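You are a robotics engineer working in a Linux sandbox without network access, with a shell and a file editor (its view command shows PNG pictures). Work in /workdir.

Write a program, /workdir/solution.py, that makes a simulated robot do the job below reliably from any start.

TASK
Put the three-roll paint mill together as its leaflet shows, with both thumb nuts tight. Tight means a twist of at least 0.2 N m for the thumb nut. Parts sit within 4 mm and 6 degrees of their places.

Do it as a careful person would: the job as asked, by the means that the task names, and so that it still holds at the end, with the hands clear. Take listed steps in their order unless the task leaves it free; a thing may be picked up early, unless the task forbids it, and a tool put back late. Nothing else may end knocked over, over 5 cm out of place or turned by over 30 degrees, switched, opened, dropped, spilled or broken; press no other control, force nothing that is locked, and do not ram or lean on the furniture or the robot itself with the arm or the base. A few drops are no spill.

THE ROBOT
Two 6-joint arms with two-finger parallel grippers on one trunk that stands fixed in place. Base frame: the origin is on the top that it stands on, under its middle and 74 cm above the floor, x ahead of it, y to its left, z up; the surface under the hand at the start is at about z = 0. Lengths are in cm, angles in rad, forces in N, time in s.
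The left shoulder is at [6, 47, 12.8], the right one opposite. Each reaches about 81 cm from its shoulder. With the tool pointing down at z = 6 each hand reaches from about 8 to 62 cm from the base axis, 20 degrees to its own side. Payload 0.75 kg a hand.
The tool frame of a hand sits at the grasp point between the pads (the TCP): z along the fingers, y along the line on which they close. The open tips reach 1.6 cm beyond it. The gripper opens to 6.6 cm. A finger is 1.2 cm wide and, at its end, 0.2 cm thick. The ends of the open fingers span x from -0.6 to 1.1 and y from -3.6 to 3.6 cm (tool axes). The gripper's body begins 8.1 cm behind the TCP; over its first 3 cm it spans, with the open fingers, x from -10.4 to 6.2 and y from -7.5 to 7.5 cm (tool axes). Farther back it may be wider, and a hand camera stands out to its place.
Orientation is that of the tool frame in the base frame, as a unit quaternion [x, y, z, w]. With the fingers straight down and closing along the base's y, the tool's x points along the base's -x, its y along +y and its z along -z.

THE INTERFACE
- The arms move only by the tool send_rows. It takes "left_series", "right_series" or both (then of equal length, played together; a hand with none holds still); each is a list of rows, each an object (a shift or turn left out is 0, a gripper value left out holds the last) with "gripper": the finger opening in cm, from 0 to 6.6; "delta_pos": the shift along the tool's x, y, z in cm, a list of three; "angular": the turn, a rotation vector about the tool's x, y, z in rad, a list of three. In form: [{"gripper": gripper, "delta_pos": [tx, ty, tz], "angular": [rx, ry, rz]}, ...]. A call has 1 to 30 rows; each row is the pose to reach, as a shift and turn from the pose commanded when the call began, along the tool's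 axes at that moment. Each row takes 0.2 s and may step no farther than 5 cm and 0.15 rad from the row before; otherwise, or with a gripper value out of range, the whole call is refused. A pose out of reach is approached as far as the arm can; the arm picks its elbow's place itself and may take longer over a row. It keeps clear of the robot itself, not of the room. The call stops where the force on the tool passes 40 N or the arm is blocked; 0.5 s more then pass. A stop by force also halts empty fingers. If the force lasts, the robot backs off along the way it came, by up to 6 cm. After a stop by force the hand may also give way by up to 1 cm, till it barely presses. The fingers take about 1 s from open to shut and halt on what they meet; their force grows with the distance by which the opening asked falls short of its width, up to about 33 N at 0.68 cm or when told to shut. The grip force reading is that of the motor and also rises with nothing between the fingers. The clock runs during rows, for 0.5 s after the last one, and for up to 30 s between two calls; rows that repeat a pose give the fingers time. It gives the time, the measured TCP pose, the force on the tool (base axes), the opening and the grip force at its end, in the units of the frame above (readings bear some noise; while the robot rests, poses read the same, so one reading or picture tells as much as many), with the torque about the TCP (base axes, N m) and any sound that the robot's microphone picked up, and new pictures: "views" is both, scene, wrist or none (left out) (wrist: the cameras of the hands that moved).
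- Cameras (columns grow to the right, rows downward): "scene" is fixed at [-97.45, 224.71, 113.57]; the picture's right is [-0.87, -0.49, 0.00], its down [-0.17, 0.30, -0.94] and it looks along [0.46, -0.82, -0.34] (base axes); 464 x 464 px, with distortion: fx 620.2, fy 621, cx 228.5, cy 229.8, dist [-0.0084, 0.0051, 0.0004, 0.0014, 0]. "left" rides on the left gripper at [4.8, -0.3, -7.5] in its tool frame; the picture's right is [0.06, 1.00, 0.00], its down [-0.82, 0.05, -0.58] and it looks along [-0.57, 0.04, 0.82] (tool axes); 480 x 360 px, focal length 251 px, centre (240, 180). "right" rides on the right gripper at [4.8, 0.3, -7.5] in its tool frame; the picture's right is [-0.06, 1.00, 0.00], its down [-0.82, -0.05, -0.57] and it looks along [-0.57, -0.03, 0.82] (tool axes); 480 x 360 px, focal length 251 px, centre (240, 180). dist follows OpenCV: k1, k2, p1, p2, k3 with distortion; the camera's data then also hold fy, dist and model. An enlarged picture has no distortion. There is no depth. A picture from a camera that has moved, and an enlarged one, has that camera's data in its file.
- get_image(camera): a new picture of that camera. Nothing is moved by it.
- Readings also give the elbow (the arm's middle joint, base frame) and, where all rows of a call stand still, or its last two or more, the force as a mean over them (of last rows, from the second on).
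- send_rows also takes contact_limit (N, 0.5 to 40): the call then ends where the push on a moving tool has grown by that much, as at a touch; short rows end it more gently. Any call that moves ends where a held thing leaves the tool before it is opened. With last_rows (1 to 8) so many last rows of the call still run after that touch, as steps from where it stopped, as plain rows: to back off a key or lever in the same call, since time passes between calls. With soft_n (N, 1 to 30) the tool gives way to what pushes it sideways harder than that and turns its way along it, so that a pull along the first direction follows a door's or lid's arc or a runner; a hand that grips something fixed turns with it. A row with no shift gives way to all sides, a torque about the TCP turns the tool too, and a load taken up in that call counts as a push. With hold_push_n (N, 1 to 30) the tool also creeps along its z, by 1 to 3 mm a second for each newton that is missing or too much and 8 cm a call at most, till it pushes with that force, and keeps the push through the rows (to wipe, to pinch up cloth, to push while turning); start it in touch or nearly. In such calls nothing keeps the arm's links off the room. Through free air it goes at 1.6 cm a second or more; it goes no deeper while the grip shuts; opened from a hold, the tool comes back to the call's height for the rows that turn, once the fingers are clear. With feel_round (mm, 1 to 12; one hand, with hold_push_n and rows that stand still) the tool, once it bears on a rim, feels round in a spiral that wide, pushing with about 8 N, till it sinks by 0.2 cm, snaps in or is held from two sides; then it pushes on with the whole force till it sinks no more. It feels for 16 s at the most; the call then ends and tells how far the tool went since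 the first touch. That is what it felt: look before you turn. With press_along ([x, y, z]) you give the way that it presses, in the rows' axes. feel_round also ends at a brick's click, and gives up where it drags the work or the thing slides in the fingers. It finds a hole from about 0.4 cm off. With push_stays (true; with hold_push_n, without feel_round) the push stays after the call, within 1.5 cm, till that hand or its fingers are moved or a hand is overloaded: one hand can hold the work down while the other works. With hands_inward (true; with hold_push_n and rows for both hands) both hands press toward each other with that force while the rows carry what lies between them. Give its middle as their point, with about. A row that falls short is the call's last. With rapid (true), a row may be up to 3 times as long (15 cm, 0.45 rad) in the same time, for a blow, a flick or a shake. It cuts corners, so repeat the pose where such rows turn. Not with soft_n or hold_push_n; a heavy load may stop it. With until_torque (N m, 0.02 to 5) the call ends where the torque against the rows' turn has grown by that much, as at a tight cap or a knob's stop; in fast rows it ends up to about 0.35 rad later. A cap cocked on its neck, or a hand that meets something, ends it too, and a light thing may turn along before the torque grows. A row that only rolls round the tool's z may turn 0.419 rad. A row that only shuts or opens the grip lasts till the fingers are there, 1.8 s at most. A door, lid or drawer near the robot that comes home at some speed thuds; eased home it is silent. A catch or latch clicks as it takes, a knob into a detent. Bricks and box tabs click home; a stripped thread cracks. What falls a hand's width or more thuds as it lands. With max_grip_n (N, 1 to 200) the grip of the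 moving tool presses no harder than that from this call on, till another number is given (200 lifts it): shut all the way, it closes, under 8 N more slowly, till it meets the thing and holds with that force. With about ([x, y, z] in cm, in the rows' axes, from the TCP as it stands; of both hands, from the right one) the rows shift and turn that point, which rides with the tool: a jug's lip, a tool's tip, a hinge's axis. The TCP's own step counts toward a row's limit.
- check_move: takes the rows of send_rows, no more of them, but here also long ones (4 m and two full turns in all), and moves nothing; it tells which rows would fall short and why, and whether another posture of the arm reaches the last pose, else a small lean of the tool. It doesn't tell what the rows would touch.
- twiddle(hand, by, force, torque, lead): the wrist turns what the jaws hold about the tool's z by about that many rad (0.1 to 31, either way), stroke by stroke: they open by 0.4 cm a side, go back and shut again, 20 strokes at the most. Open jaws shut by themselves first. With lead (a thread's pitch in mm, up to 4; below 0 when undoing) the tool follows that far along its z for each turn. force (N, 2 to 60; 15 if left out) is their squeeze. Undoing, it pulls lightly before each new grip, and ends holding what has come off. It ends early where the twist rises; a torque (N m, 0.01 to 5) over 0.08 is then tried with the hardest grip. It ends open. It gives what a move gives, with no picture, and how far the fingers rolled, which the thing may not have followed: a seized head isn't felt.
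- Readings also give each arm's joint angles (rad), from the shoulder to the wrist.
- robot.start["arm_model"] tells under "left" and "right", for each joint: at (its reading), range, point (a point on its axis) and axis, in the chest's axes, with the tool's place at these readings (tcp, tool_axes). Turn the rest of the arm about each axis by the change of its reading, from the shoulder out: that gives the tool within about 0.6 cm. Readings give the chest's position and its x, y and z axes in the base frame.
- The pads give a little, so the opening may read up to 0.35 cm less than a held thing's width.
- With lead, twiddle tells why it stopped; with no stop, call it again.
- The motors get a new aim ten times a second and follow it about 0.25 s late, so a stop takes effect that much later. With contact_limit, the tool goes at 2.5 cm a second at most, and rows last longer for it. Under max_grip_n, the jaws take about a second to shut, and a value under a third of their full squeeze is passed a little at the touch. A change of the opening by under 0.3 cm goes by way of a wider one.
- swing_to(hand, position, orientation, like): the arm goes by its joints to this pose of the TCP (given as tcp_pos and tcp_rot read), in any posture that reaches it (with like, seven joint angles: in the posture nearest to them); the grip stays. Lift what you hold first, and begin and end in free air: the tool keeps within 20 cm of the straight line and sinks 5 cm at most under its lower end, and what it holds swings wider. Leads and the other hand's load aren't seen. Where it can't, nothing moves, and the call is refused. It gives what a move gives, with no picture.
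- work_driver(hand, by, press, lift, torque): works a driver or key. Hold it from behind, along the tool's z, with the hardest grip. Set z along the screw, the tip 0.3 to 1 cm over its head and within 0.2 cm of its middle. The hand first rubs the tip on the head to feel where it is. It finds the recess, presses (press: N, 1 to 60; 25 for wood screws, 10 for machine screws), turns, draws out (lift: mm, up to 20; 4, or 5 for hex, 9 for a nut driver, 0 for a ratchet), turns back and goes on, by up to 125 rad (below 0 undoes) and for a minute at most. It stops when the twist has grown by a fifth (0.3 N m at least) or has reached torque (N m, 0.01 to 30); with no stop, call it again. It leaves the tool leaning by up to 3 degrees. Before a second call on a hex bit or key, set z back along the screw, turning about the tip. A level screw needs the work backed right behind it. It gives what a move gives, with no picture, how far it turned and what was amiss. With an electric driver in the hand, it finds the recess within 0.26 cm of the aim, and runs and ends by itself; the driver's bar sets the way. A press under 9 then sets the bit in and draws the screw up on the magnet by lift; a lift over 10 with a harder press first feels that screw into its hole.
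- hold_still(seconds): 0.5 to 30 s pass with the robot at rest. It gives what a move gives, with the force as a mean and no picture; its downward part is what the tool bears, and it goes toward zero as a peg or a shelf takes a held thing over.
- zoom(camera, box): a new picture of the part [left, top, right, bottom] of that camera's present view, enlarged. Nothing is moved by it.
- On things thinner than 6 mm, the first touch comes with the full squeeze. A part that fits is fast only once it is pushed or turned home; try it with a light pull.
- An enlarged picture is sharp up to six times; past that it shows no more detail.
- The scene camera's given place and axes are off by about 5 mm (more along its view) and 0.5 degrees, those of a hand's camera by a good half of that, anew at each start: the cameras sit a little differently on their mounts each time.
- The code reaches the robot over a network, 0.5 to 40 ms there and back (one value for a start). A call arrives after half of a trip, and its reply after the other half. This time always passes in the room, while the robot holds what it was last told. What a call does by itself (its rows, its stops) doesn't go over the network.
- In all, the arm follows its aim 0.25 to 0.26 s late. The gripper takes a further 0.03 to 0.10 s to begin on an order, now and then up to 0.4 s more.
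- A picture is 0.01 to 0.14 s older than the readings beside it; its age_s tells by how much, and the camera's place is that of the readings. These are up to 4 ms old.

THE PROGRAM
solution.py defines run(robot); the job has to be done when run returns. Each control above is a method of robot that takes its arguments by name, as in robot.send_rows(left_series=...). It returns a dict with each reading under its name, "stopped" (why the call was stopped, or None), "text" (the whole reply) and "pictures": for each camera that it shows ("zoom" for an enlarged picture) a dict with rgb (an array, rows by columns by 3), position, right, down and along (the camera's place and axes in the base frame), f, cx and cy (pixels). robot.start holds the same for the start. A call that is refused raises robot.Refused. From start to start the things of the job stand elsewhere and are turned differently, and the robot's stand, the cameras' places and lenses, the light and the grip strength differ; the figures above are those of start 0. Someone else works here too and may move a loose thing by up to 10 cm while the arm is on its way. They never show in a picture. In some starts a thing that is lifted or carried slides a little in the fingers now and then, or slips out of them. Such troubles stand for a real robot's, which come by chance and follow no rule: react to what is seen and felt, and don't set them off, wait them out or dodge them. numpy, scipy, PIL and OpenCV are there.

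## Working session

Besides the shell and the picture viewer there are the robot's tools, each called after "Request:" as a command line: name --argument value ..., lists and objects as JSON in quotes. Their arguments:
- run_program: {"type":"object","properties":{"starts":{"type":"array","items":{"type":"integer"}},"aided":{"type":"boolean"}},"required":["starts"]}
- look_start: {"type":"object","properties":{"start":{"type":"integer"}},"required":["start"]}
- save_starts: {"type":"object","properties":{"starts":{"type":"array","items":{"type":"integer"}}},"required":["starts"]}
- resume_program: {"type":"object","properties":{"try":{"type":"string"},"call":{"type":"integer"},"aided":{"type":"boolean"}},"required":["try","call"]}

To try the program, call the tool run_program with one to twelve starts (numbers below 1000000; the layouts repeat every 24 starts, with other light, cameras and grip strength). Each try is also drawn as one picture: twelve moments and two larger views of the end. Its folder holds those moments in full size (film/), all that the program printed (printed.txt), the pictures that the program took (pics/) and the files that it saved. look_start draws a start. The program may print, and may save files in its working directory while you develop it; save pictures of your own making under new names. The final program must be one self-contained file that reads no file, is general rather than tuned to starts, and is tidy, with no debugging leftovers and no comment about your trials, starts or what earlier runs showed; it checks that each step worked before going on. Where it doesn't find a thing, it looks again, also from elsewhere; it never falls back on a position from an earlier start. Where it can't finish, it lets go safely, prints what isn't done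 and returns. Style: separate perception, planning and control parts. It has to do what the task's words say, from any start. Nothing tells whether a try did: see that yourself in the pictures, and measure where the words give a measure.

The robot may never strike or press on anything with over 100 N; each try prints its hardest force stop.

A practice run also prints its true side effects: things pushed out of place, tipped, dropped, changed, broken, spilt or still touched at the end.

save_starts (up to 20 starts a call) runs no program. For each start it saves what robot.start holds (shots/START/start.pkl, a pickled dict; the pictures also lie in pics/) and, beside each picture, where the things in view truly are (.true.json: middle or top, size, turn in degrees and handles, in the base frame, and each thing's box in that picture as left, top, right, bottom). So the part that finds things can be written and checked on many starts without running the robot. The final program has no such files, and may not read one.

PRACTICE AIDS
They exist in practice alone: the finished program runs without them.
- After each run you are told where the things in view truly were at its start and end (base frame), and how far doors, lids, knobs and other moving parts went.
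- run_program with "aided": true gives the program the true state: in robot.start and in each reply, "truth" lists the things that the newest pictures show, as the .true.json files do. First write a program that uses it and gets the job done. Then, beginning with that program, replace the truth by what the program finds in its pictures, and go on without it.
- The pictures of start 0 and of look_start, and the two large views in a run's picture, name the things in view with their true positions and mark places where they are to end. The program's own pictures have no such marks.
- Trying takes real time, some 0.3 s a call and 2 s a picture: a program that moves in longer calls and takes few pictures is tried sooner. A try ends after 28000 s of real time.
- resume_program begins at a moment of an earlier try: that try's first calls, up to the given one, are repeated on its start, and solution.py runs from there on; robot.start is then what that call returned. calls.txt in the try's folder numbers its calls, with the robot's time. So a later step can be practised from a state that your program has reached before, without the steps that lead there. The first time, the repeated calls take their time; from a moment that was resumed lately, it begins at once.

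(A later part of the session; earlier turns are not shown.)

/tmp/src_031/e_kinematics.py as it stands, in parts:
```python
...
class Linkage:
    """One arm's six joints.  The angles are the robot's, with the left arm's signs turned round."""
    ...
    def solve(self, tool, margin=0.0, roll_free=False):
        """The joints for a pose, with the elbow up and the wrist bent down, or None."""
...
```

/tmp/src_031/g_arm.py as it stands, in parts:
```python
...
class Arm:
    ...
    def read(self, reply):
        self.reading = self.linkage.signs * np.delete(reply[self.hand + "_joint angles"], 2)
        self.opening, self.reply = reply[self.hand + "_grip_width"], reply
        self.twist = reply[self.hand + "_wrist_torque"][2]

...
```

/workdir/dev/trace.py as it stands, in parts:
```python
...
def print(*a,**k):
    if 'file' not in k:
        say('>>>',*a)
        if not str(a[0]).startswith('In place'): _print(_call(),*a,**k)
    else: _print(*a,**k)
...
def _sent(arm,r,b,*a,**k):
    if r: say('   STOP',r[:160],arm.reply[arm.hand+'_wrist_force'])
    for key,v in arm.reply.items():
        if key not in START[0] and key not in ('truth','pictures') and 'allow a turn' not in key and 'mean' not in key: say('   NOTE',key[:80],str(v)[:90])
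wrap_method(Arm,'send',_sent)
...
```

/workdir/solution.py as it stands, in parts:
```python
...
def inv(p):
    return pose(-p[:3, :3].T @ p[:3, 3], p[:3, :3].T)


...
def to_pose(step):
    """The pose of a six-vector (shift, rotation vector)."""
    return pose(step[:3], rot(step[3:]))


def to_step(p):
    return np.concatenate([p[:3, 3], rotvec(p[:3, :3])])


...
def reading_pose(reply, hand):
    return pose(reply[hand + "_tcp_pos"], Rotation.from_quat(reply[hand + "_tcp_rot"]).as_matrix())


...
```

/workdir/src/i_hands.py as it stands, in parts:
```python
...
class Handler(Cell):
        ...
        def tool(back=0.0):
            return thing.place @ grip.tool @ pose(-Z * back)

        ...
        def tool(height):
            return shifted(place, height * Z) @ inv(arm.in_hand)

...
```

Request:
run_program --starts '[0,2,3,4,9,10,15,16]' --aided true

```text
start 0: the program ran to its end; ended at 1608 s after 806 calls; force stops 0; side effects: none; picture: runs/034_start0/film.png
truly, at the start (base frame, cm): two-gear roll middle [34.9, 17.5, 3.4], turned -90.0 degrees; brass-gear roll middle [16.3, 6.5, 2.3], turned -59.0 degrees; black-gear roll middle [20.3, 23.2, 2.0], turned -116.0 degrees; bearing comb middle [14.8, -24.5, 1.9], turned -96.0 degrees; bearing comb middle [46.4, -25.5, 1.9], turned -5.0 degrees; steel hopper middle [33.6, -22.6, 2.0], turned -108.0 degrees; steel apron chute middle [45.0, -43.0, 0.9], turned 86.0 degrees; roll mill crank middle [33.4, -34.0, 5.1], turned 90.0 degrees; thumb nut middle [49.7, -2.7, 0.8], turned 137.0 degrees; thumb nut middle [25.7, -23.3, 0.8], turned 88.0 degrees; piston middle [32.4, 32.5, 4.1], turned -90.0 degrees; palm knob middle [23.9, 34.0, 1.2], turned 90.0 degrees; steel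 barrel middle [33.4, 40.5, 3.1], turned -90.0 degrees; leaflet middle [64.8, -10.5, 13.3], turned -90.0 degrees; brass screw cap middle [24.4, 41.0, 0.8], turned 90.0 degrees
truly, at the end (base frame, cm): two-gear roll middle [33.4, -4.2, 7.3], turned -90.0 degrees; brass-gear roll middle [37.5, -4.5, 7.3], turned -90.0 degrees; black-gear roll middle [29.3, -3.4, 7.3], turned -90.0 degrees; bearing comb middle [33.5, -9.6, 9.8], turned -90.0 degrees; bearing comb middle [33.4, 1.5, 9.8], turned -90.0 degrees; steel hopper middle [35.7, -4.0, 11.5], turned 90.0 degrees; steel apron chute middle [23.4, -4.0, 4.9], turned -90.0 degrees; roll mill crank middle [41.4, -15.2, 5.1], turned 79.0 degrees; thumb nut middle [31.3, 1.6, 11.3], turned -73.0 degrees; thumb nut middle [31.3, -9.6, 11.3], turned 23.0 degrees; steel barrel middle [33.4, 40.5, 3.1], turned -90.0 degrees; brass screw cap middle [24.4, 41.0, 0.8], turned 90.0 degrees; piston middle [32.4, 32.5, 4.1], turned -90.0 degrees; palm knob middle [23.9, 34.0, 1.2], turned 90.0 degrees; leaflet middle [59.8, 53.0, 13.3], turned -90.0 degrees; brass nozzle middle [23.9, 69.2, 2.9], turned -90.0 degrees
415 Trouble: the fingers read 0.0 cm, which is not the thumb nut
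806 cpu 395

start 2: the program ran to its end; ended at 1710 s after 840 calls; force stops 0; side effects: none; picture: runs/034_start2/film.png
truly, at the start (base frame, cm): two-gear roll middle [18.5, 6.6, 2.3], turned 95.0 degrees; brass-gear roll middle [50.7, 13.1, 2.3], turned 169.0 degrees; black-gear roll middle [17.1, -8.4, 2.5], turned 7.0 degrees; bearing comb middle [20.2, -57.0, 1.9], turned -118.0 degrees; bearing comb middle [40.2, -49.8, 1.9], turned -146.0 degrees; steel hopper middle [47.8, -26.7, 2.0], turned 64.0 degrees; steel apron chute middle [9.8, -21.8, 0.9], turned -92.0 degrees; roll mill crank middle [33.4, -44.0, 5.1], turned 90.0 degrees; thumb nut middle [22.2, -34.3, 0.8], turned 135.0 degrees; thumb nut middle [39.6, -36.8, 0.8], turned -167.0 degrees; leaflet middle [59.8, 43.0, 13.3], turned -90.0 degrees; tube socket middle [40.9, 62.0, 2.1], turned -90.0 degrees; steel barrel middle [33.4, 30.5, 3.1], turned -90.0 degrees; yoke middle [33.4, 62.8, 1.6], turned -90.0 degrees; brass screw cap middle [24.4, 31.0, 0.8], turned 90.0 degrees; piston middle [32.4, 22.5, 4.1], turned -90.0 degrees
truly, at the end (base frame, cm): two-gear roll middle [33.4, -13.9, 7.3], turned -90.0 degrees; brass-gear roll middle [37.5, -14.7, 7.3], turned -90.0 degrees; black-gear roll middle [29.3, -13.6, 7.3], turned -90.0 degrees; bearing comb middle [33.4, -19.6, 9.8], turned -90.0 degrees; bearing comb middle [33.4, -8.4, 9.8], turned -90.0 degrees; steel hopper middle [35.7, -14.0, 11.5], turned 90.0 degrees; steel apron chute middle [23.4, -13.8, 4.9], turned -90.0 degrees; roll mill crank middle [41.4, -25.2, 5.1], turned 95.0 degrees; thumb nut middle [31.4, -8.4, 11.3], turned 71.0 degrees; thumb nut middle [31.4, -19.6, 11.3],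 turned 126.0 degrees; brass nozzle middle [23.9, 59.2, 2.9], turned -90.0 degrees; steel barrel middle [33.4, 30.5, 3.1], turned -90.0 degrees; yoke middle [33.4, 62.8, 1.6], turned -90.0 degrees; leaflet middle [59.8, 43.0, 13.3], turned -90.0 degrees; brass screw cap middle [24.4, 31.0, 0.8], turned 90.0 degrees; piston middle [32.4, 22.5, 4.1], turned -90.0 degrees
162 Trouble: the fingers met something on their way to the brass-gear roll
840 cpu 396

start 3: the simulator could not run this start; take another

start 4: the simulator could not run this start; take another

start 9: the program ran to its end; ended at 1532 s after 769 calls; force stops 0; side effects: none; picture: runs/034_start9/film.png
truly, at the start (base frame, cm): two-gear roll middle [34.9, 17.5, 3.4], turned -90.0 degrees; brass-gear roll middle [23.1, 7.5, 2.3], turned 17.0 degrees; black-gear roll middle [42.1, 17.8, 3.4], turned -90.0 degrees; bearing comb middle [31.4, -24.5, 1.9], turned 21.0 degrees; bearing comb middle [5.9, -15.6, 1.9], turned 174.0 degrees; steel hopper middle [44.7, -30.4, 2.0], turned -67.0 degrees; steel apron chute middle [21.5, -42.5, 0.9], turned 156.0 degrees; roll mill crank middle [33.4, -34.0, 5.1], turned 90.0 degrees; thumb nut middle [24.4, -33.0, 0.8], turned 122.0 degrees; thumb nut middle [17.7, -0.9, 0.8], turned 166.0 degrees; steel barrel middle [33.4, 40.5, 3.1], turned -90.0 degrees; brass screw cap middle [24.4, 41.0, 0.8], turned 90.0 degrees; piston middle [32.4, 32.5, 4.1], turned -90.0 degrees; palm knob middle [23.9, 34.0, 1.2], turned 90.0 degrees; brass nozzle middle [23.9, 69.2, 2.9], turned -90.0 degrees; leaflet middle [59.8, 53.0, 13.3], turned -90.0 degrees
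truly, at the end (base frame, cm): two-gear roll middle [33.4, -4.2, 7.3], turned -90.0 degrees; brass-gear roll middle [37.5, -4.7, 7.3], turned -90.0 degrees; black-gear roll middle [29.3, -3.6, 7.3], turned -90.0 degrees; bearing comb middle [33.3, 1.5, 9.8], turned -90.0 degrees; bearing comb middle [33.4, -9.6, 9.8], turned -90.0 degrees; steel hopper middle [35.7, -4.0, 11.5], turned -90.0 degrees; steel apron chute middle [23.4, -4.0, 4.9], turned -90.0 degrees; roll mill crank middle [41.4, -15.2, 5.1], turned 68.0 degrees; thumb nut middle [31.3, -9.6, 11.3], turned -20.0 degrees; thumb nut middle [31.3, 1.6, 11.3], turned -68.0 degrees; steel barrel middle [33.4, 40.5, 3.1], turned -90.0 degrees; brass screw cap middle [24.4, 41.0, 0.8], turned 90.0 degrees; piston middle [32.4, 32.5, 4.1], turned -90.0 degrees; palm knob middle [23.9, 34.0, 1.2], turned 90.0 degrees; leaflet middle [59.8, 53.0, 13.3], turned -90.0 degrees
769 cpu 397

start 10: the simulator could not run this start; take another

start 15: the program ran to its end; ended at 1193 s after 561 calls; force stops 1, the hardest at 40 N; side effects: none; picture: runs/034_start15/film.png
truly, at the start (base frame, cm): two-gear roll middle [34.9, 17.5, 3.4], turned -90.0 degrees; brass-gear roll middle [23.1, 12.0, 2.3], turned 123.0 degrees; black-gear roll middle [32.7, -4.2, 3.2], turned -29.0 degrees; bearing comb middle [48.5, -2.4, 1.9], turned 19.0 degrees; bearing comb middle [15.1, -11.8, 1.9], turned -38.0 degrees; steel hopper middle [44.1, -23.5, 2.0], turned -70.0 degrees; steel apron chute middle [43.4, -42.6, 0.9], turned 114.0 degrees; roll mill crank middle [33.4, -34.0, 5.1], turned 90.0 degrees; thumb nut middle [17.9, -34.9, 0.8], turned -3.0 degrees; thumb nut middle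 [34.9, -17.4, 0.8], turned 93.0 degrees; steel barrel middle [33.4, 40.5, 3.1], turned -90.0 degrees; brass screw cap middle [24.4, 41.0, 0.8], turned 90.0 degrees; piston middle [32.4, 32.5, 4.1], turned -90.0 degrees; palm knob middle [23.9, 34.0, 1.2], turned 90.0 degrees; brass nozzle middle [23.9, 69.2, 2.9], turned -90.0 degrees; leaflet middle [59.7, 53.0, 13.3], turned -90.0 degrees
truly, at the end (base frame, cm): two-gear roll middle [33.4, -4.1, 7.3], turned -90.0 degrees; brass-gear roll middle [37.5, -4.7, 7.3], turned -90.0 degrees; black-gear roll middle [29.4, -3.4, 7.3], turned -90.0 degrees; bearing comb middle [33.4, 1.6, 9.8], turned -89.0 degrees; bearing comb middle [33.4, -9.5, 9.8], turned -90.0 degrees; steel hopper middle [44.1, -23.5, 2.0], turned -70.0 degrees; steel apron chute middle [43.4, -42.6, 0.9], turned 114.0 degrees; roll mill crank middle [33.4, -34.0, 5.1], turned 90.0 degrees; thumb nut middle [17.9, -34.9, 0.8], turned -3.0 degrees; thumb nut middle [31.3, 1.6, 11.4], turned -26.0 degrees
74 Trouble: the black-gear roll does not show where it was
500 Trouble: the fingers read 0.0 cm, which is not the thumb nut
540 Trouble: the fingers read 0.0 cm, which is not the thumb nut
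559 Trouble: the thumb nut is not where it was
561 f(self,*a,**k)
  File "solution.py", line 2155, in mount
    self.locate(self.nearest_arm(thing.centre), thing)
    ~~~~~~~~~~~^^^^^^^^^^^^^^^^^^^^^^^^^^^^^^^^^^^^^^^
  File "solution.py", line 1816, in locate
    raise Trouble("the %s is not where it was" % thing.kind.name)
<run_path>.Trouble: the thumb nut is not where it was

561 cpu 397

start 16: the program ran to its end; ended at 1713 s after 905 calls; force stops 0; side effects: none; picture: runs/034_start16/film.png
truly, at the start (base frame, cm): two-gear roll middle [34.9, 17.5, 3.4], turned -90.0 degrees; brass-gear roll middle [17.8, 15.3, 2.3], turned -165.0 degrees; black-gear roll middle [42.1, 17.8, 3.4], turned -90.0 degrees; bearing comb middle [52.0, 3.0, 1.9], turned 11.0 degrees; bearing comb middle [17.9, -14.1, 1.9], turned -81.0 degrees; steel hopper middle [39.0, -22.1, 2.0], turned -116.0 degrees; steel apron chute middle [60.8, -40.1, 0.9], turned -163.0 degrees; roll mill crank middle [33.4, -34.0, 5.1], turned 90.0 degrees; thumb nut middle [52.4, -14.8, 0.8], turned 98.0 degrees; thumb nut middle [34.1, -37.8, 0.8], turned -48.0 degrees; piston middle [32.4, 32.5, 4.1], turned -90.0 degrees; palm knob middle [23.9, 34.0, 1.2], turned 90.0 degrees; leaflet middle [65.4, -1.4, 13.3], turned -90.0 degrees; steel barrel middle [33.4, 40.5, 3.1], turned -90.0 degrees; brass screw cap middle [24.4, 41.0, 0.8], turned 90.0 degrees
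truly, at the end (base frame, cm): two-gear roll middle [33.4, -4.1, 7.3], turned -90.0 degrees; brass-gear roll middle [37.5, -4.6, 7.3], turned -90.0 degrees; black-gear roll middle [29.2, -3.3, 7.3], turned -90.0 degrees; bearing comb middle [33.3, 1.6, 9.8], turned -90.0 degrees; bearing comb middle [33.4, -9.6, 9.8], turned -90.0 degrees; steel hopper middle [35.7, -4.1, 11.5], turned 90.0 degrees; steel apron chute middle [23.4, -3.9, 4.9], turned -90.0 degrees; roll mill crank middle [41.4, -15.2, 5.1], turned 78.0 degrees; thumb nut middle [31.3, 1.6, 11.3], turned 106.0 degrees; thumb nut middle [31.4, -9.6, 11.3], turned -138.0 degrees; steel barrel middle [33.4, 40.5, 3.1], turned -90.0 degrees; brass screw cap middle [24.4, 41.0, 0.8], turned 90.0 degrees; piston middle [32.4, 32.5, 4.1], turned -90.0 degrees; palm knob middle [23.9, 34.0, 1.2], turned 90.0 degrees; leaflet middle [59.7, 53.0, 13.3], turned -90.0 degrees
141 Trouble: the fingers met something on their way to the brass-gear roll
301 Trouble: a move leads out of the left arm's reach
905 cpu 437
```

```bash
cd /workdir; ls -d runs/034*; for s in 0 15; do echo == $s; grep -n -B14 -A3 "fingers read" runs/034_start$s/trace.txt | cut -d- -f2- | cut -c1-170 | head -48; done
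```

```text
runs/034_start0
runs/034_start10
runs/034_start15
runs/034_start16
runs/034_start2
runs/034_start3
runs/034_start4
runs/034_start9
== 0
386     push [-0.04 -0.15  0.31] -> [ 0.05 -0.04  0.35] [-0.1, 0.2, 0.5]
387     push [-0.09 -0.19 -0.2 ] -> [ 0.07 -0.01  0.24] [1.5, 1.9, 10.1]
388     push [-0.15 -0.24 -0.31] -> [ 0.12 -0.03  0.21] [1.8, 2.5, 10.4]
389    held s0.64 n140 d[-0.   -0.   -0.05] [ 0.   0.2 -0. ] w 1.55 [ 33.32 -10.14   9.77] y-90 true [33.5, -9.6, 9.9] y-90 t0
389    misfit left 0.16 across 0.12 angle 0.5
395    frame True s0.74 n298 d[-0.07 -0.02 -0.  ] [ 0.   0.1 -0.2]
397    measure s0.58 n640 d[ 0.09  0.05 -0.06] [ 0.1 -0.3 -0.1] a0.54 [ 33.29 -10.04   9.55] y-90 true [33.5, -9.6, 9.8] y-90 t0
397    misfit left -0.06 across 0.10 angle 0.4
397 >>> In place: bearing comb
397 CHECKPOINT 5 call 397
403   refind thumb nut True m0.83 [49.52 -3.4   0.76] y-90 moved 0.1 true [49.7, -2.7, 0.8] y137 t0
403 TAKE thumb nut right slant 19 at [0.1  0.18 0.44] open 4.5600000000000005 cost 0.5 out [[0.0, 0.0, 5.0]]
406    measure s0.74 n216 d[ 0.06  0.01 -0.07] [-0.1  0.3 -0. ] a1.00 [49.58 -3.39  0.69] y-90 true [49.7, -2.7, 0.8] y137 t0
411    measure s0.73 n216 d[ 0.05 -0.03  0.01] [-0. -0. -0.] a1.00 [49.63 -3.41  0.7 ] y-90 true [49.7, -2.7, 0.8] y137 t0
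194:415 >>> Trouble: the fingers read 0.0 cm, which is not the thumb nut
428   refind thumb nut True m0.91 [ 48.64 -11.04   0.76] y-90 moved 7.7 true [48.9, -10.4, 0.8] y124 t0
428 TAKE thumb nut right slant 0 at [0.  0.  0.3] open 4.5600000000000005 cost 0.4 out [[0.0, 0.0, 5.0]]
431    measure s0.72 n176 d[-0.01  0.09 -0.06] [0.  0.1 0. ] a0.98 [ 48.63 -10.95   0.69] y-89 true [48.9, -10.4, 0.8] y124 t0
== 15
436    frame True s0.76 n85 d[-0.02  0.05 -0.03] [ 0.1  0.  -0. ]
441    stroke h0.8 q6 -2.62 [0.08 0.03 0.97] w 2.41 T -0.14 [6.1, 13.5, 2.5]
442    stroke h0.2 q6 -2.62 [0.08 0.04 0.94] w 2.41 T 0.01 [3.3, 5.7, 11.0]
445    stroke h0.4 q6 2.62 [-0.06  0.14  0.79] w 2.38 T 0.1 [3.3, 4.9, 0.9]
455    stroke h0.7 q6 2.22 [ 0.1  -0.21  0.61] w 2.27 T 0.13 [6.3, 8.4, 3.2]
463    stroke h0.7 q6 2.22 [-0.09  0.03  0.65] w 2.27 T 0.14 [3.4, 6.9, -0.6]
471    stroke h0.7 q6 2.22 [-0.07  0.08  0.48] w 2.27 T 0.11 [4.9, 8.7, -3.0]
479    stroke h0.7 q6 2.21 [ 0.02 -0.08  0.7 ] w 2.27 T 0.11 [4.0, 10.8, 0.1]
487    stroke h0.7 q6 2.22 [-0.13  0.2   0.64] w 2.27 T 0.09 [8.1, 18.9, -0.1]
495    stroke h0.7 q6 2.22 [-0.12  0.08  0.75] w 2.27 T 0.06 [5.9, 17.5, 0.5]
499    STOP stopped in row 2 (right hand): the force on the tool passed its limit at 40 N (the readings are from after the stop); the commanded pose is now the measured o
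499    NOTE stops so far 1, the hardest at 40 N
499    NOTE stopped in row 2 (right hand) the force on the tool passed its limit at 40 N (the readings are from after the stop); the
500    NOTE stops so far 1, the hardest at 40 N
201:500 >>> Trouble: the fingers read 0.0 cm, which is not the thumb nut
501    NOTE stops so far 1, the hardest at 40 N
502    NOTE stops so far 1, the hardest at 40 N
503    NOTE stops so far 1, the hardest at 40 N
-
528    NOTE stops so far 1, the hardest at 40 N
530    measure s0.65 n198 d[-0.    0.1  -0.04] [ 0.   0.2 -0.1] a0.98 [31.22  1.72 11.38] y26 true [31.3, 1.6, 11.4] y-43 t0
531    NOTE stops so far 1, the hardest at 40 N
532    NOTE stops so far 1, the hardest at 40 N
533    NOTE stops so far 1, the hardest at 40 N
534    NOTE stops so far 1, the hardest at 40 N
535    NOTE stops so far 1, the hardest at 40 N
536    NOTE stops so far 1, the hardest at 40 N
537    NOTE stops so far 1, the hardest at 40 N
538    NOTE stops so far 1, the hardest at 40 N
539    NOTE stops so far 1, the hardest at 40 N
540    STOP stopped in row 8 (left hand): the held thing left the tool; the commanded pose is now the measured one [3.0, -6.6, 3.0]
540    NOTE stops so far 1, the hardest at 40 N
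540    NOTE stopped in row 8 (left hand) the held thing left the tool; the commanded pose is now the measured one
238:540 >>> Trouble: the fingers read 0.0 cm, which is not the thumb nut
541    NOTE stops so far 1, the hardest at 40 N
542    NOTE stops so far 1, the hardest at 40 N
543    NOTE stops so far 1, the hardest at 40 N
```

```bash
cd /workdir; cat > /tmp/a.py <<'E'
exec(open('/workdir/dev/off.py').read())
for s in (0,2,9,16):
    log,_=pickle.load(open(f'runs/034_start{s}/log.pkl','rb'))
    T=[t for n,k,r in log for t in r.get('truth') or [] if 'crank' in t['name']]
    print(s,{k:v for k,v in T[0].items() if k not in('box','name')} if s==0 else '',{k:T[-1][k] for k in ('centre','yaw','tilt','size') if k in T[-1]})
E
python3 /tmp/a.py; grep -h "misfit" runs/034_start9/trace.txt | tail -2; grep -c NOTE runs/034_start*/trace.txt; grep -h NOTE runs/034_start*/trace.txt | cut -c1-130 | awk '{$1="";print}' | sort | uniq -c | sort -rn | head
```

```text
0 {'centre': [33.4, -34.0, 5.1], 'size': [6.4, 2.2, 4.8], 'yaw': 90.0, 'tilt': 90, 'foot_top_z': [1.9, 8.4]} {'centre': [41.4, -15.2, 5.1], 'yaw': 79.0, 'tilt': 90, 'size': [6.4, 2.2, 4.8]}
2  {'centre': [41.4, -25.2, 5.1], 'yaw': 95.0, 'tilt': 90, 'size': [6.4, 2.2, 4.8]}
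9  {'centre': [41.4, -15.2, 5.1], 'yaw': 68.0, 'tilt': 90, 'size': [6.4, 2.2, 4.8]}
16  {'centre': [41.4, -15.2, 5.1], 'yaw': 78.0, 'tilt': 90, 'size': [6.4, 2.2, 4.8]}
758    misfit left 0.10 across 0.16 angle 1.6
768    misfit left 0.10 across 0.12 angle 1.7
runs/034_start0/trace.txt:2
runs/034_start10/trace.txt:2
runs/034_start15/trace.txt:45
runs/034_start16/trace.txt:1
runs/034_start2/trace.txt:2
runs/034_start3/trace.txt:230
runs/034_start4/trace.txt:0
runs/034_start9/trace.txt:2
    229  NOTE stops so far 1, the hardest at 43 N
     43  NOTE stops so far 1, the hardest at 40 N
      2  NOTE stopped in row 20 (right hand) the torque grew by the amount asked; the commanded pose is now the measured one
      1  NOTE stopped in row 8 (left hand) the held thing left the tool; the commanded pose is now the measured one
      1  NOTE stopped in row 6 (right hand) the torque grew by the amount asked; the commanded pose is now the measured one
      1  NOTE stopped in row 5 (right hand) the torque grew by the amount asked; the commanded pose is now the measured one
      1  NOTE stopped in row 2 (right hand) the force on the tool passed its limit at 43 N (the readings are from after the stop); th
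      1  NOTE stopped in row 2 (right hand) the force on the tool passed its limit at 40 N (the readings are from after the stop); t
      1  NOTE stopped in row 18 (right hand) the torque grew by the amount asked; the commanded pose is now the measured one
      1  NOTE stopped in row 16 (right hand) the held thing left the tool; the commanded pose is now the measured one
```

```bash
cd /workdir; sed -i "s/and 'mean' not in key: say/and 'mean' not in key and 'stop' not in key: say/" dev/trace.py; ls -l --time-style=+%H:%M runs/034_start*/trace.txt runs/034_start*/solution.py | awk '{print $6,$7}' | tr '\n' ' '; for s in 3 4 10; do echo; echo == $s; grep -h ">>>\|STOP" runs/034_start$s/trace.txt | cut -c1-110 | tr '\n' ';'; tail -1 runs/034_start$s/trace.txt | cut -c1-100; ls runs/034_start$s | tr '\n' ' '; done; cat > /tmp/a.py <<'E'
exec(open('/workdir/dev/off.py').read())
log,_=pickle.load(open(f'runs/034_start15/log.pkl','rb'))
for i in list(range(445,456))+list(range(479,501)):
    n,kw,r=log[i]
    if n=='send_rows': print(i,len(kw['right_series']),kw['right_series'][-1].get('gripper',''),r['right_tcp_pos'],r['right_joint angles'][6],r['right_wrist_force'],r['right_wrist_torque'][2],r['right_grip_width'])
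E
python3 /tmp/a.py
```

```text
00:32 runs/034_start0/solution.py 01:36 runs/034_start0/trace.txt 00:31 runs/034_start10/solution.py 01:27 runs/034_start10/trace.txt 00:31 runs/034_start15/solution.py 01:30 runs/034_start15/trace.txt 00:31 runs/034_start16/solution.py 01:38 runs/034_start16/trace.txt 00:31 runs/034_start2/solution.py 01:37 runs/034_start2/trace.txt 00:31 runs/034_start3/solution.py 01:27 runs/034_start3/trace.txt 00:31 runs/034_start4/solution.py 01:27 runs/034_start4/trace.txt 00:32 runs/034_start9/solution.py 01:35 runs/034_start9/trace.txt 
== 3
83    STOP stopped in row 2 (right hand): the force on the tool passed its limit at 43 N (the readings are fro;216 >>> In place: two-gear roll;272 >>> In place: brass-gear roll;340 >>> In place: black-gear roll;389 >>> In place: bearing comb;395 TAKE bearing comb right slant 0 at [-2.05  0.    1.87] open 3.6 cost 0.0 out [[0.0, 0.0, 5.0]]
ck0.pkl ck0c.pkl ck1.pkl ck2.pkl ck3.pkl ck4.pkl pics printed.txt solution.py trace.txt 
== 4
133 >>> In place: two-gear roll;216 >>> In place: brass-gear roll;305 >>> In place: black-gear roll;358 >>> In place: bearing comb;365 TAKE bearing comb right slant 14 at [-1.95  0.    1.88] open 3.6 cost 0.0 out [[0.0, 0.0, 5.0]]
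ck0.pkl ck0c.pkl ck1.pkl ck2.pkl ck3.pkl ck4.pkl pics printed.txt solution.py trace.txt 
== 10
86    STOP stopped in row 12 (right hand): the held thing left the tool; the commanded pose is now the measure;86 >>> Trouble: the fingers read 0.0 cm, which is not the black-gear roll;119    STOP stopped in row 16 (right hand): the held thing left the tool; the commanded pose is now the measur;119 >>> Trouble: the right arm was stopped on its way: stopped in row 16 (right hand): the held thing left the;176 >>> In place: two-gear roll;219 >>> In place: brass-gear roll;357 >>> In place: black-gear roll;363 TAKE bearing comb right slant 0 at [-2.05  0.    1.87] open 3.6 cost 0.0 out [[0.0, 0.0, 5.0]]
ck0.pkl ck0c.pkl ck1.pkl ck2.pkl ck3.pkl pics printed.txt solution.py trace.txt 445 5  [31.55, 1.28, 13.21] 2.599 [3.3, 4.9, 0.9] 0.1 2.38
446 2  [31.56, 1.29, 13.22] 2.601 [-4.0, -9.2, -10.3] 0.08 2.38
447 2  [31.55, 1.28, 13.21] 2.604 [5.3, 8.4, 7.6] 0.05 2.38
448 3 3.8 [31.57, 1.35, 13.09] 2.604 [1.7, 2.8, 0.6] 0.02 3.74
449 20  [31.66, 1.76, 12.91] 0.229 [-2.8, -5.7, -1.9] -0.05 3.74
450 20  [31.08, 1.38, 12.72] -2.157 [6.9, 14.3, 1.6] -0.03 3.74
451 5  [31.03, 1.12, 12.87] -2.637 [0.1, 1.1, -2.0] -0.08 3.74
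452 3 0 [31.0, 1.2, 12.87] -2.639 [0.2, 3.5, 0.4] -0.04 2.3
453 20  [31.67, 2.15, 12.81] -0.284 [-3.9, -7.6, -0.2] 0.08 2.27
454 20  [31.89, 1.02, 12.74] 2.075 [1.8, 1.3, 0.3] 0.13 2.27
455 2  [31.82, 0.97, 12.77] 2.199 [6.3, 8.4, 3.2] 0.13 2.27
479 2  [31.76, 1.1, 12.83] 2.192 [4.0, 10.8, 0.1] 0.11 2.27
480 3 3.8 [31.78, 1.02, 12.83] 2.197 [2.8, 6.2, -0.2] 0.08 3.78
481 20  [32.12, 1.82, 13.05] -0.154 [-0.6, -2.1, 0.5] -0.05 3.78
482 20  [31.66, 1.16, 12.85] -2.519 [6.5, 14.1, 1.5] -0.07 3.78
483 2  [31.73, 1.11, 12.82] -2.634 [6.1, 13.1, 1.2] -0.05 3.78
484 3 0 [31.4, 1.43, 12.84] -2.634 [7.0, 16.0, 0.9] -0.08 2.27
485 20  [31.61, 1.74, 12.8] -0.288 [-8.3, -8.9, -0.6] 0.1 2.27
486 20  [31.64, 1.36, 12.72] 2.072 [7.0, 17.7, -0.6] 0.08 2.27
487 2  [31.62, 1.35, 12.72] 2.196 [8.1, 18.9, -0.1] 0.09 2.27
488 3 3.8 [31.66, 1.42, 12.75] 2.196 [2.8, 4.9, 2.3] -0.03 3.78
489 20  [32.06, 1.19, 13.05] -0.161 [-7.0, -10.9, -2.3] -0.07 3.78
490 20  [31.83, 0.88, 13.0] -2.52 [5.8, 14.6, 2.5] -0.11 3.82
491 2  [31.77, 0.8, 13.0] -2.637 [6.1, 14.4, 1.5] -0.09 3.82
492 3 0 [31.24, 1.33, 12.98] -2.642 [6.6, 19.8, 0.4] -0.09 2.27
493 20  [31.63, 1.89, 12.95] -0.279 [2.8, 14.1, 4.5] 0.12 2.27
494 20  [31.76, 1.23, 12.91] 2.08 [2.9, 12.7, 0.2] 0.14 2.27
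495 2  [31.72, 1.21, 12.9] 2.201 [5.9, 17.5, 0.5] 0.06 2.27
496 3 3.8 [31.76, 1.28, 12.86] 2.201 [4.4, 8.0, 2.2] -0.02 3.78
497 20  [34.69, -0.41, 13.0] -0.154 [-1.4, -9.8, -1.0] -0.11 3.71
498 20  [33.56, 0.72, 12.79] -2.499 [16.7, 29.1, -4.8] -0.64 4.0
499 2  [33.79, 0.8, 12.68] -2.573 [0.5, 1.1, -3.1] -0.04 4.0
500 3 0 [33.73, 0.82, 12.83] -2.567 [-0.1, -0.8, -0.2] -0.02 0.0
```

```bash
cd /workdir; cat > /tmp/a.py <<'E'
exec(open('/workdir/dev/off.py').read())
log,_=pickle.load(open(f'runs/034_start15/log.pkl','rb'))
# integrate the commanded pose from the last stop
cmd=None
for i,(n,kw,r) in enumerate(log):
    if i==0: cmd=reading_pose(r,'right')
    if n=='send_rows' and 'right_series' in kw:
        rows=kw['right_series']; P=[cmd@to_pose(np.r_[x.get('delta_pos',[0,0,0]),x.get('angular',[0,0,0])]) for x in rows]; cmd=P[-1]
        if r['stopped']: cmd=reading_pose(r,'right')
        if 476<i<500: print(i,len(rows),'cmd',cmd[:3,3],'read',r['right_tcp_pos'],'dang',np.degrees(to_step(inv(reading_pose(r,'right'))@cmd)[3:]).round(1),'first',np.array(rows[0].get('delta_pos',0)),r['right_joint angles'][:2],r['time'])
print(log[497][2]['text'][-500:])
fs=sorted(glob.glob('runs/034_start9/pics/*.png'),key=lambda f:int(os.path.basename(f).split('_')[0])); t0=os.path.getmtime('runs/034_start9/solution.py')
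print([(os.path.basename(f)[:3],int((os.path.getmtime(f)-t0)/60)) for f in fs[::14]])
E
python3 /tmp/a.py; free -m | head -2
```

```text
477 20 cmd [32.26  1.52 13.26] read [31.65, 2.0, 12.89] dang [-0.4 -0.6  1.4] first [0.16 0.03 1.01] [1.094, 0.78] 1036.0
478 20 cmd [31.75  1.   14.16] read [31.81, 1.13, 12.83] dang [-1.2  0.9  0.6] first [ 0.   -0.05  0.  ] [1.082, 0.738] 1040.5
479 2 cmd [31.71  0.98 14.16] read [31.76, 1.1, 12.83] dang [-1.2  1.1  0.7] first [ 0.   -0.05 -0.  ] [1.082, 0.737] 1041.4
480 3 cmd [31.71  0.98 14.16] read [31.78, 1.02, 12.83] dang [-1.1  1.3  0.5] first 0 [1.084, 0.737] 1042.8
481 20 cmd [31.66  1.97 13.32] read [32.12, 1.82, 13.05] dang [-0.5 -0.5 -0.9] first [-0.25  0.57  0.86] [1.082, 0.777] 1047.3
482 20 cmd [31.69  1.01 14.2 ] read [31.66, 1.16, 12.85] dang [1.3 1.  0. ] first [0.17 0.08 0.3 ] [1.084, 0.731] 1051.8
483 2 cmd [31.72  0.96 14.2 ] read [31.73, 1.11, 12.82] dang [ 1.1  1.1 -0.4] first [0.   0.05 0.  ] [1.082, 0.728] 1052.8
484 3 cmd [31.72  0.96 14.2 ] read [31.4, 1.43, 12.84] dang [0.6 0.8 0.1] first 0 [1.087, 0.726] 1054.1
485 20 cmd [32.49  1.26 13.23] read [31.61, 1.74, 12.8] dang [-0.  -0.7  1.8] first [-0.22 -0.16  0.97] [1.091, 0.775] 1060.2
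486 20 cmd [31.98  0.74 14.13] read [31.64, 1.36, 12.72] dang [-0.9  0.4  1.1] first [ 0.   -0.05  0.  ] [1.086, 0.742] 1064.8
487 2 cmd [31.94  0.72 14.13] read [31.62, 1.35, 12.72] dang [-0.8  0.5  0.9] first [ 0.   -0.05 -0.  ] [1.086, 0.742] 1065.7
488 3 cmd [31.94  0.72 14.13] read [31.66, 1.42, 12.75] dang [-0.7  0.4  0.9] first 0 [1.086, 0.742] 1067.9
489 20 cmd [31.93  1.36 13.35] read [32.06, 1.19, 13.05] dang [-0.2 -0.6 -0.5] first [-0.63  0.41 -0.42] [1.082, 0.764] 1072.4
490 20 cmd [31.96  0.41 14.25] read [31.83, 0.88, 13.0] dang [0.8 0.7 0.1] first [0.17 0.08 0.3 ] [1.082, 0.731] 1077.0
491 2 cmd [31.98  0.37 14.25] read [31.77, 0.8, 13.0] dang [0.6 1.  0.1] first [0.   0.05 0.  ] [1.082, 0.728] 1078.0
492 3 cmd [31.98  0.37 14.25] read [31.24, 1.33, 12.98] dang [0.  0.4 1. ] first 0 [1.093, 0.724] 1079.5
493 20 cmd [33.06  0.67 13.29] read [31.63, 1.89, 12.95] dang [0.1 0.4 2.2] first [0.09 0.02 0.96] [1.093, 0.78] 1086.5
494 20 cmd [32.54  0.17 14.19] read [31.76, 1.23, 12.91] dang [-0.5  0.   1.5] first [ 0.   -0.05  0.  ] [1.084, 0.742] 1091.1
495 2 cmd [32.5   0.15 14.19] read [31.72, 1.21, 12.9] dang [-0.6  0.   1.5] first [ 0.   -0.05 -0.  ] [1.086, 0.74] 1092.0
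496 3 cmd [32.5   0.15 14.19] read [31.76, 1.28, 12.86] dang [-0.4 -0.1  1.5] first 0 [1.086, 0.738] 1094.2
497 20 cmd [32.47  0.87 13.18] read [34.69, -0.41, 13.0] dang [-1.3 -0.7 -2.8] first [-0.54  0.4   1.01] [1.033, 0.775] 1098.8
498 20 cmd [32.49 -0.07 14.09] read [33.56, 0.72, 12.79] dang [-0.2 -1.4 -1.7] first [0.17 0.08 0.3 ] [1.058, 0.737] 1103.4
499 2 cmd [33.79  0.8  12.68] read [33.79, 0.8, 12.68] dang [0. 0. 0.] first [0.   0.05 0.  ] [1.056, 0.737] 1104.3
bow: [5.0, 47.01, 43.39]
right_tcp_pos: [34.69, -0.41, 13.0]
right_tcp_rot: [-0.557, 0.83, -0.022, 0.0]
right_wrist_force: [-1.4, -9.8, -1.0]
right_wrist_torque: [-0.09, -0.06, -0.11]
right_grip_width: 3.71
right_gripper_force: 0.2
right_joint angles: [1.033, 0.775, 0.0, 0.702, -0.04, 1.686, -0.154]
right_elbow: [18.91, -25.31, 30.1]
right joints allow a turn about the tool's z of: [3.142, -2.793]
chest position: [-0.0, 0.02, 12.79]
chest axes: [[1.0, 0.0, 0.0], [0.0, 1.0, 0.0], [0.0, 0.0, 1.0]]
[('000', -29967872), ('030', -29967872), ('068', -29967872), ('111', -29967872), ('175', -29967872), ('232', -29967872), ('301', -29967872), ('347', -29967872), ('389', -29967872), ('442', -29967872), ('556', -29967872), ('677', -29967872), ('727', -29967872), ('780', -29967872)]
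               total        used        free      shared  buff/cache   available
Mem:            3984         384        3478          13         347        3600
```

```bash
cd /workdir; grep -v NOTE runs/034_start3/trace.txt | sed -n 3,17p | cut -c1-165; echo; grep -v NOTE runs/034_start10/trace.txt | sed -n 3,24p | cut -c1-165
```

```text
72   refind black-gear roll False m0.00 [32.75 -4.99  3.12] y166 moved 0.0 true [32.9, -5.2, 3.2] y166 t0
75   refind black-gear roll True m0.20 [32.81 -4.97  3.19] y166 moved 0.1 true [32.9, -5.2, 3.2] y166 t0
75   neighbour thumb nut False m0.00 [17.31 -7.38  0.76] y-90 moved 0.0 true [17.6, -7.4, 0.8] y0 t0
75 TAKE black-gear roll right slant 17 at [ 0.   -5.82 -0.48] open 2.1 cost 0.5 out [[0.0, 0.0, 0.5]]
79    measure s0.36 n321 d[ 0.19  0.24 -0.14] [ 2.  -0.  -0.2] a0.17 [33.   -5.21  3.06] y165 true [32.9, -5.2, 3.2] y166 t0
83    STOP stopped in row 2 (right hand): the force on the tool passed its limit at 43 N (the readings are from after the stop); the commanded pose is now the measur
85    measure s0.39 n287 d[ 0.03 -0.    0.06] [-1.4  0.  -0.1] a0.11 [32.99 -5.23  3.12] y165 true [32.9, -5.2, 3.2] y166 t0
95    held s0.14 n75 d[-0.83  0.12 -0.33] [-1.7 -0.3  7.5] w 1.13 [32.92 -5.44  3.16] y165 true [32.8, -5.5, 3.2] y165 t2
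109   refind black-gear roll True m0.19 [30.73 -4.49  3.09] y-178 moved 0.7 true [30.7, -5.0, 3.2] y-179 t6
109   neighbour thumb nut False m0.00 [17.31 -7.38  0.76] y-90 moved 0.0 true [17.6, -7.4, 0.8] y0 t0
109 TAKE black-gear roll right slant 1 at [0.   7.13 0.7 ] open 1.69 cost 0.9 out [[0.0, 0.0, 14.0]]
113    measure s0.56 n501 d[ 0.26 -0.12  0.21] [ 1.4 -0.  -0. ] a0.63 [30.62 -4.75  3.3 ] y-178 true [30.7, -5.0, 3.2] y-179 t6
117    measure s0.55 n444 d[ 0.01  0.05 -0.08] [-0.2 -0.  -0.3] a0.51 [30.67 -4.76  3.23] y-178 true [30.7, -5.0, 3.2] y-179 t6
126    held s0.78 n92 d[ 0.02  0.08 -0.15] [ 1.8 -0.4 -0.3] w 0.77 [30.81 -4.98 16.62] y-179 true [30.8, -5.2, 16.4] y-179 t7
126  SET DOWN [ 10.   -12.55   2.  ]

72   refind black-gear roll True m0.20 [33.97 -2.34  3.28] y11 moved 0.1 true [34.8, -2.4, 3.2] y12 t0
72 TAKE black-gear roll right slant 0 at [0.   7.13 0.7 ] open 2.19 cost 0.5 out [[-1.5, -0.3, 0.3], [-1.5, -0.3, 13.0]]
76    measure s0.52 n525 d[-0.1  -0.11 -0.14] [0.5 0.  0.1] a0.16 [34.1  -2.42  3.14] y11 true [34.8, -2.4, 3.2] y12 t0
80    measure s0.54 n423 d[ 0.02 -0.02 -0.07] [-0.1 -0.   0. ] a0.03 [34.12 -2.4   3.07] y11 true [34.8, -2.4, 3.2] y12 t0
86    STOP stopped in row 12 (right hand): the held thing left the tool; the commanded pose is now the measured one [0.2, 2.6, 2.5]
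86 >>> Trouble: the fingers read 0.0 cm, which is not the black-gear roll
99   refind black-gear roll True m0.30 [32.32 -3.84  3.06] y9 moved 7.2 true [33.2, -4.0, 3.2] y9 t29
99 TAKE black-gear roll right slant 0 at [0.   7.13 0.7 ] open 2.19 cost 0.2 out [[0.0, 0.0, 14.0]]
103    measure s0.58 n538 d[-0.19 -0.18  0.13] [ 1.1 -0.  -0.1] a0.55 [32.52 -4.    3.18] y8 true [33.2, -4.0, 3.2] y9 t29
108    measure s0.52 n418 d[-0.04 -0.02 -0.05] [-0.4  0.1  0.1] a0.46 [32.55 -4.04  3.13] y9 true [33.2, -4.0, 3.2] y9 t29
117    held s0.74 n107 d[-0.07  0.06 -0.41] [2.8 0.7 0.4] w 0.78 [31.86 -4.37 15.56] y9 true [32.6, -4.5, 15.6] y9 t30
117  SET DOWN [  8.   -22.55   2.  ]
119    STOP stopped in row 16 (right hand): the held thing left the tool; the commanded pose is now the measured one [-1.5, -6.2, -1.9]
119 >>> Trouble: the right arm was stopped on its way: stopped in row 16 (right hand): the held thing left the tool; the commanded pose is now the measured one
124 CHECKPOINT 0 call 124
132   refind two-gear roll True m0.65 [42.36 26.3   2.32] y166 moved 0.3 true [43.0, 26.2, 2.3] y167 t69
132 TAKE two-gear roll left slant 3 at [ 0.   0.4 -0.7] open 6.0 cost 0.0 out [[0.0, 0.0, 5.0]]
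136    measure s0.61 n476 d[ 0.08  0.03 -0.28] [ 0.6 -0.  -0.1] a0.40 [42.38 26.22  2.04] y166 true [43.0, 26.2, 2.3] y167 t69
142    measure s0.62 n405 d[0.02 0.01 0.01] [-0.4  0.   0.1] a0.05 [42.39 26.19  2.06] y166 true [43.0, 26.2, 2.3] y167 t69
149    held s0.54 n197 d[ 0.01 -0.   -0.09] [-0.6  0.   0. ] w 3.96 [42.06 26.39  6.29] y166 true [42.7, 26.4, 6.5] y167 t68
149  SEAT short 0.0
152    held s0.48 n174 d[0.   0.04 0.07] [1.  0.  0.1] w 3.96 [32.46 -3.95 15.14] y-90 true [33.2, -4.0, 15.1] y-90 t85
```

```bash
cd /workdir; for s in 2 16 15; do echo == $s; grep -v NOTE runs/034_start$s/trace.txt | grep -B4 -A2 "met something\|out of the\|does not show where" | cut -c1-160; done; cat > /tmp/a.py <<'E'
exec(open('/workdir/dev/off.py').read())
for s,rng in ((2,range(155,163)),(16,range(135,142))):
    log,_=pickle.load(open(f'runs/034_start{s}/log.pkl','rb'))
    for i in rng:
        n,kw,r=log[i]
        if n=='send_rows': h=list(kw)[0][:-7]; print(i,h,r[h+'_tcp_pos'],r[h+'_wrist_force'],r[h+'_joint angles'][1:4:2])
E
python3 /tmp/a.py
```

```text
== 2
149   refind brass-gear roll True m0.59 [51.08 13.73  2.33] y170 moved 0.2 true [50.7, 13.1, 2.3] y169 t3
149 TAKE brass-gear roll left slant 3 at [ 0.  -0.7 -0.7] open 6.0 cost 0.3 out [[1.2, 0.9, 0.3], [1.2, 0.9, 5.0]]
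152    measure s0.71 n487 d[-0.05 -0.07 -0.14] [-1.9 -0.  -0.2] a0.34 [51.02 13.79  2.2 ] y169 true [50.7, 13.1, 2.3] y169 t3
158    measure s0.75 n493 d[ 0.09 -0.01  0.01] [ 0.   0.  -0.2] a0.03 [50.99 13.7   2.21] y169 true [50.7, 13.1, 2.3] y169 t3
162 >>> Trouble: the fingers met something on their way to the brass-gear roll
171   refind brass-gear roll True m0.62 [51.05 13.71  2.33] y170 moved 0.1 true [50.7, 13.1, 2.3] y169 t3
171 TAKE brass-gear roll left slant 11 at [ 0.   -0.52 -0.68] open 6.0 cost 0.0 out [[0.0, 0.0, 5.0]]
== 16
121   refind brass-gear roll True m0.58 [17.76 15.27  2.35] y-166 moved 0.2 true [17.8, 15.3, 2.3] y-165 t98
121 TAKE brass-gear roll right slant 15 at [-0.18 -0.7  -0.68] open 6.0 cost 0.3 out [[0.4, -1.5, 0.3], [0.4, -1.5, 5.0]]
126    measure s0.63 n504 d[ 0.07 -0.13 -0.16] [ 0.3 -0.   0.3] a0.57 [17.65 15.16  2.2 ] y-165 true [17.8, 15.3, 2.3] y-165 t98
132    measure s0.60 n515 d[ 0.03  0.07 -0.09] [ 1.  -0.  -0.4] a0.43 [17.72 15.15  2.1 ] y-166 true [17.8, 15.3, 2.3] y-165 t98
141 >>> Trouble: the fingers met something on their way to the brass-gear roll
154   refind brass-gear roll True m0.58 [17.73 15.32  2.35] y-166 moved 0.3 true [17.8, 15.3, 2.3] y-165 t98
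154 TAKE brass-gear roll right slant 15 at [-0.18 -0.7  -0.68] open 6.0 cost 0.3 out [[-1.5, -0.4, 0.3], [-1.5, -0.4, 5.0]]
--
297     push [ 0.44 -0.22  3.03] -> [ 0.64 -0.22  3.42] [2.0, -13.4, -2.0]
298     push [ 0.32 -0.21  2.87] -> [ 0.65 -0.24  3.34] [1.8, -4.1, -3.6]
300     rub [ 0.19 -0.19  2.71] -> [ 0.42 -0.26  3.04] [3.3, -12.9, -0.5]
301    held s0.24 n74 d[ 0.06  0.17 -0.31] [ 1.3  0.6 -7.2] w 3.93 [29.55 -3.17  9.79] y-86 true [29.6, -3.6, 10.2] y-90 t30
301 >>> Trouble: a move leads out of the left arm's reach
302     push [0.51 0.48 5.79] -> [0.57 0.54 5.59] [0.6, -1.6, -7.1]
302  SET DOWN [12.   -0.55  2.  ]
== 15
70   refind black-gear roll True m0.23 [32.58 -4.    3.04] y-28 moved 0.2 true [32.7, -4.2, 3.2] y-29 t0
70   neighbour thumb nut False m0.00 [ 34.81 -17.3    0.76] y-89 moved 0.0 true [34.9, -17.4, 0.8] y93 t0
70 TAKE black-gear roll right slant 15 at [-1.11  7.13 -0.5 ] open 2.19 cost 0.2 out [[0.0, 0.0, 14.0]]
74    measure s0.40 n422 d[-0.05 -0.21  0.21] [ 0.2 -0.   1. ] a-0.25 [32.74 -4.14  3.25] y-27 true [32.7, -4.2, 3.2] y-29 t0
74 >>> Trouble: the black-gear roll does not show where it was
85   refind black-gear roll True m0.22 [32.57 -4.13  3.07] y-27 moved 0.1 true [32.7, -4.2, 3.2] y-29 t0
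85   neighbour thumb nut False m0.00 [ 34.81 -17.3    0.76] y-89 moved 0.0 true [34.9, -17.4, 0.8] y93 t0
155 left [51.38, 12.69, 6.86] [12.8, -10.2, 0.3] [0.983, 0.513]
156 left [51.18, 12.79, 6.9] [-11.4, 9.4, -1.5] [0.986, 0.503]
159 left [51.31, 12.64, 6.64] [3.2, -2.1, 2.2] [0.988, 0.51]
160 left [50.97, 12.81, 4.57] [9.2, -6.0, -0.9] [0.967, 0.618]
161 left [50.86, 12.84, 4.6] [-8.3, 7.8, -1.8] [0.967, 0.618]
162 left [51.04, 12.58, 5.29] [-10.9, 8.0, -1.8] [0.967, 0.595]
135 right [18.51, 14.73, 6.6] [-2.4, -11.8, -0.5] [0.97, 0.574]
136 right [18.14, 14.71, 6.09] [4.5, 16.5, -0.6] [0.974, 0.581]
137 right [17.97, 15.05, 4.91] [-1.3, -6.2, 0.7] [0.995, 0.581]
138 right [18.21, 15.12, 4.87] [0.6, 0.8, 1.9] [0.995, 0.583]
139 right [17.91, 15.72, 3.42] [-1.1, -8.5, 1.8] [1.037, 0.55]
140 right [17.92, 15.66, 2.89] [3.3, 12.2, -0.5] [1.04, 0.56]
141 right [17.82, 15.3, 2.52] [-0.4, -0.2, -2.9] [1.033, 0.583]
```

```bash
cd /workdir; cat > dev/fric.py <<'E'
exec(open('/workdir/dev/off.py').read())
def data(run):
    log,_=pickle.load(open(f'/workdir/runs/{run}/log.pkl','rb')); out=[]
    for h in ('left','right'):
        L=Linkage(log[0][2],h); rd=lambda r:L.signs*np.delete(r[h+'_joint angles'],2)
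        q=rd(log[0][2]); cmd=L.tool(q); qc=q; d=np.zeros(6)
        for i,(n,kw,r) in enumerate(log):
            if n!='send_rows' or h+'_series' not in kw: continue
            P=[cmd@to_pose(np.r_[x.get('delta_pos',[0,0,0]),x.get('angular',[0,0,0])]) for x in kw[h+'_series']]; cmd=P[-1]
            q1=rd(r)
            if r['stopped'] or any('out of reach' in k for k in r): cmd=L.tool(q1); q=qc=q1; continue
            Q=[L.solve(p) for p in P]
            if any(x is None for x in Q): q=q1; continue
            Q=np.array([qc]+Q); mono=(np.abs(Q[-1]-Q[max(0,len(Q)-6)])>0.9*np.abs(np.diff(Q[max(0,len(Q)-6):],axis=0)).sum(0))
            dirn=np.sign(Q[-1]-Q[max(0,len(Q)-6)])*mono*(np.abs(Q[-1]-Q[max(0,len(Q)-6)])>0.035)
            out.append((h,i,q1,Q[-1]-q1,dirn,r[h+'_grip_width'],cmd[2,3])); q,qc=q1,Q[-1]
    return out
if __name__=='__main__':
  for run in ('034_start0','034_start2','034_start9','034_start16'):
    D=data(run)
    for h in ('left','right'):
        S=[x for x in D if x[0]==h and x[5]>6.4]; q=np.array([x[2] for x in S]); e=np.array([x[3] for x in S]); d=np.array([x[4] for x in S])
        t2=np.sin(q[:,1]+q[:,2]); t1=np.sin(q[:,1]+0.1)+0.8*t2; s=run[4:]+h[0]
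        for j,t in ((0,0*t1),(1,t1),(2,t2),(4,0*t1)):
            m=d[:,j]!=0; A=np.column_stack([np.ones(len(t)),t,d[:,j],d[:,j]*t])[m]; c=np.linalg.lstsq(A,e[m,j]*1e3,rcond=None)[0]; res=e[m,j]*1e3-A@c
            s+=' | j%d n%d %s sd%.1f'%(j,m.sum(),c.round(1),1.48*np.median(np.abs(res)))
        print(s)
E
python3 dev/fric.py
```

```text
start0l | j0 n14 [-6.   0.  -3.1  0. ] sd9.5 | j1 n23 [ 13.9 -13.6   2.2   8.8] sd2.9 | j2 n19 [-3.6 -1.9 -4.1 12.4] sd4.7 | j4 n19 [4.4 0.  1.9 0. ] sd4.3
start0r | j0 n27 [2.5 0.  2.  0. ] sd7.3 | j1 n40 [  6.1 -11.6   5.9   2.9] sd4.3 | j2 n44 [-77.8  83.1  69.5 -65.3] sd6.4 | j4 n45 [-4.9  0.   1.4  0. ] sd5.3
start2l | j0 n10 [5.1 0.  4.6 0. ] sd3.7 | j1 n14 [ 25.8 -33.7   7.7   2.7] sd5.4 | j2 n14 [-154.8  159.  -205.7  212.3] sd14.1 | j4 n14 [-4.5  0.   3.   0. ] sd5.3
start2r | j0 n37 [1.3 0.  2.5 0. ] sd5.6 | j1 n48 [ 12.  -20.4   6.3   3.7] sd5.5 | j2 n54 [ 132.2 -132.8 -148.9  156.5] sd4.1 | j4 n54 [-1.5  0.   0.8  0. ] sd4.5
start9l | j0 n15 [1.3 0.  2.8 0. ] sd2.4 | j1 n22 [ 13.7 -27.3   7.9   1.7] sd3.9 | j2 n23 [ 169.2 -172.9  -60.9   64.8] sd9.0 | j4 n25 [-4.   0.   2.5  0. ] sd6.4
start9r | j0 n26 [ 0.9  0.  -0.4  0. ] sd7.5 | j1 n39 [  2.9 -13.6   1.2   8.6] sd5.2 | j2 n44 [ 69.5 -70.6 -76.8  83.6] sd7.0 | j4 n44 [1.1 0.  0.3 0. ] sd5.1
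start16l | j0 n19 [-7.6  0.  -5.7  0. ] sd3.9 | j1 n28 [ 23.8 -24.2   4.4   7.5] sd3.8 | j2 n30 [-127.2  126.2   92.3  -86.2] sd9.3 | j4 n29 [0.9 0.  0.9 0. ] sd5.2
start16r | j0 n31 [ 3.7  0.  -2.1  0. ] sd5.9 | j1 n34 [ 13.2 -16.5  12.1  -2.6] sd4.2 | j2 n54 [-181.5  185.6  175.9 -175. ] sd8.1 | j4 n51 [-2.2  0.   2.3  0. ] sd7.5
```

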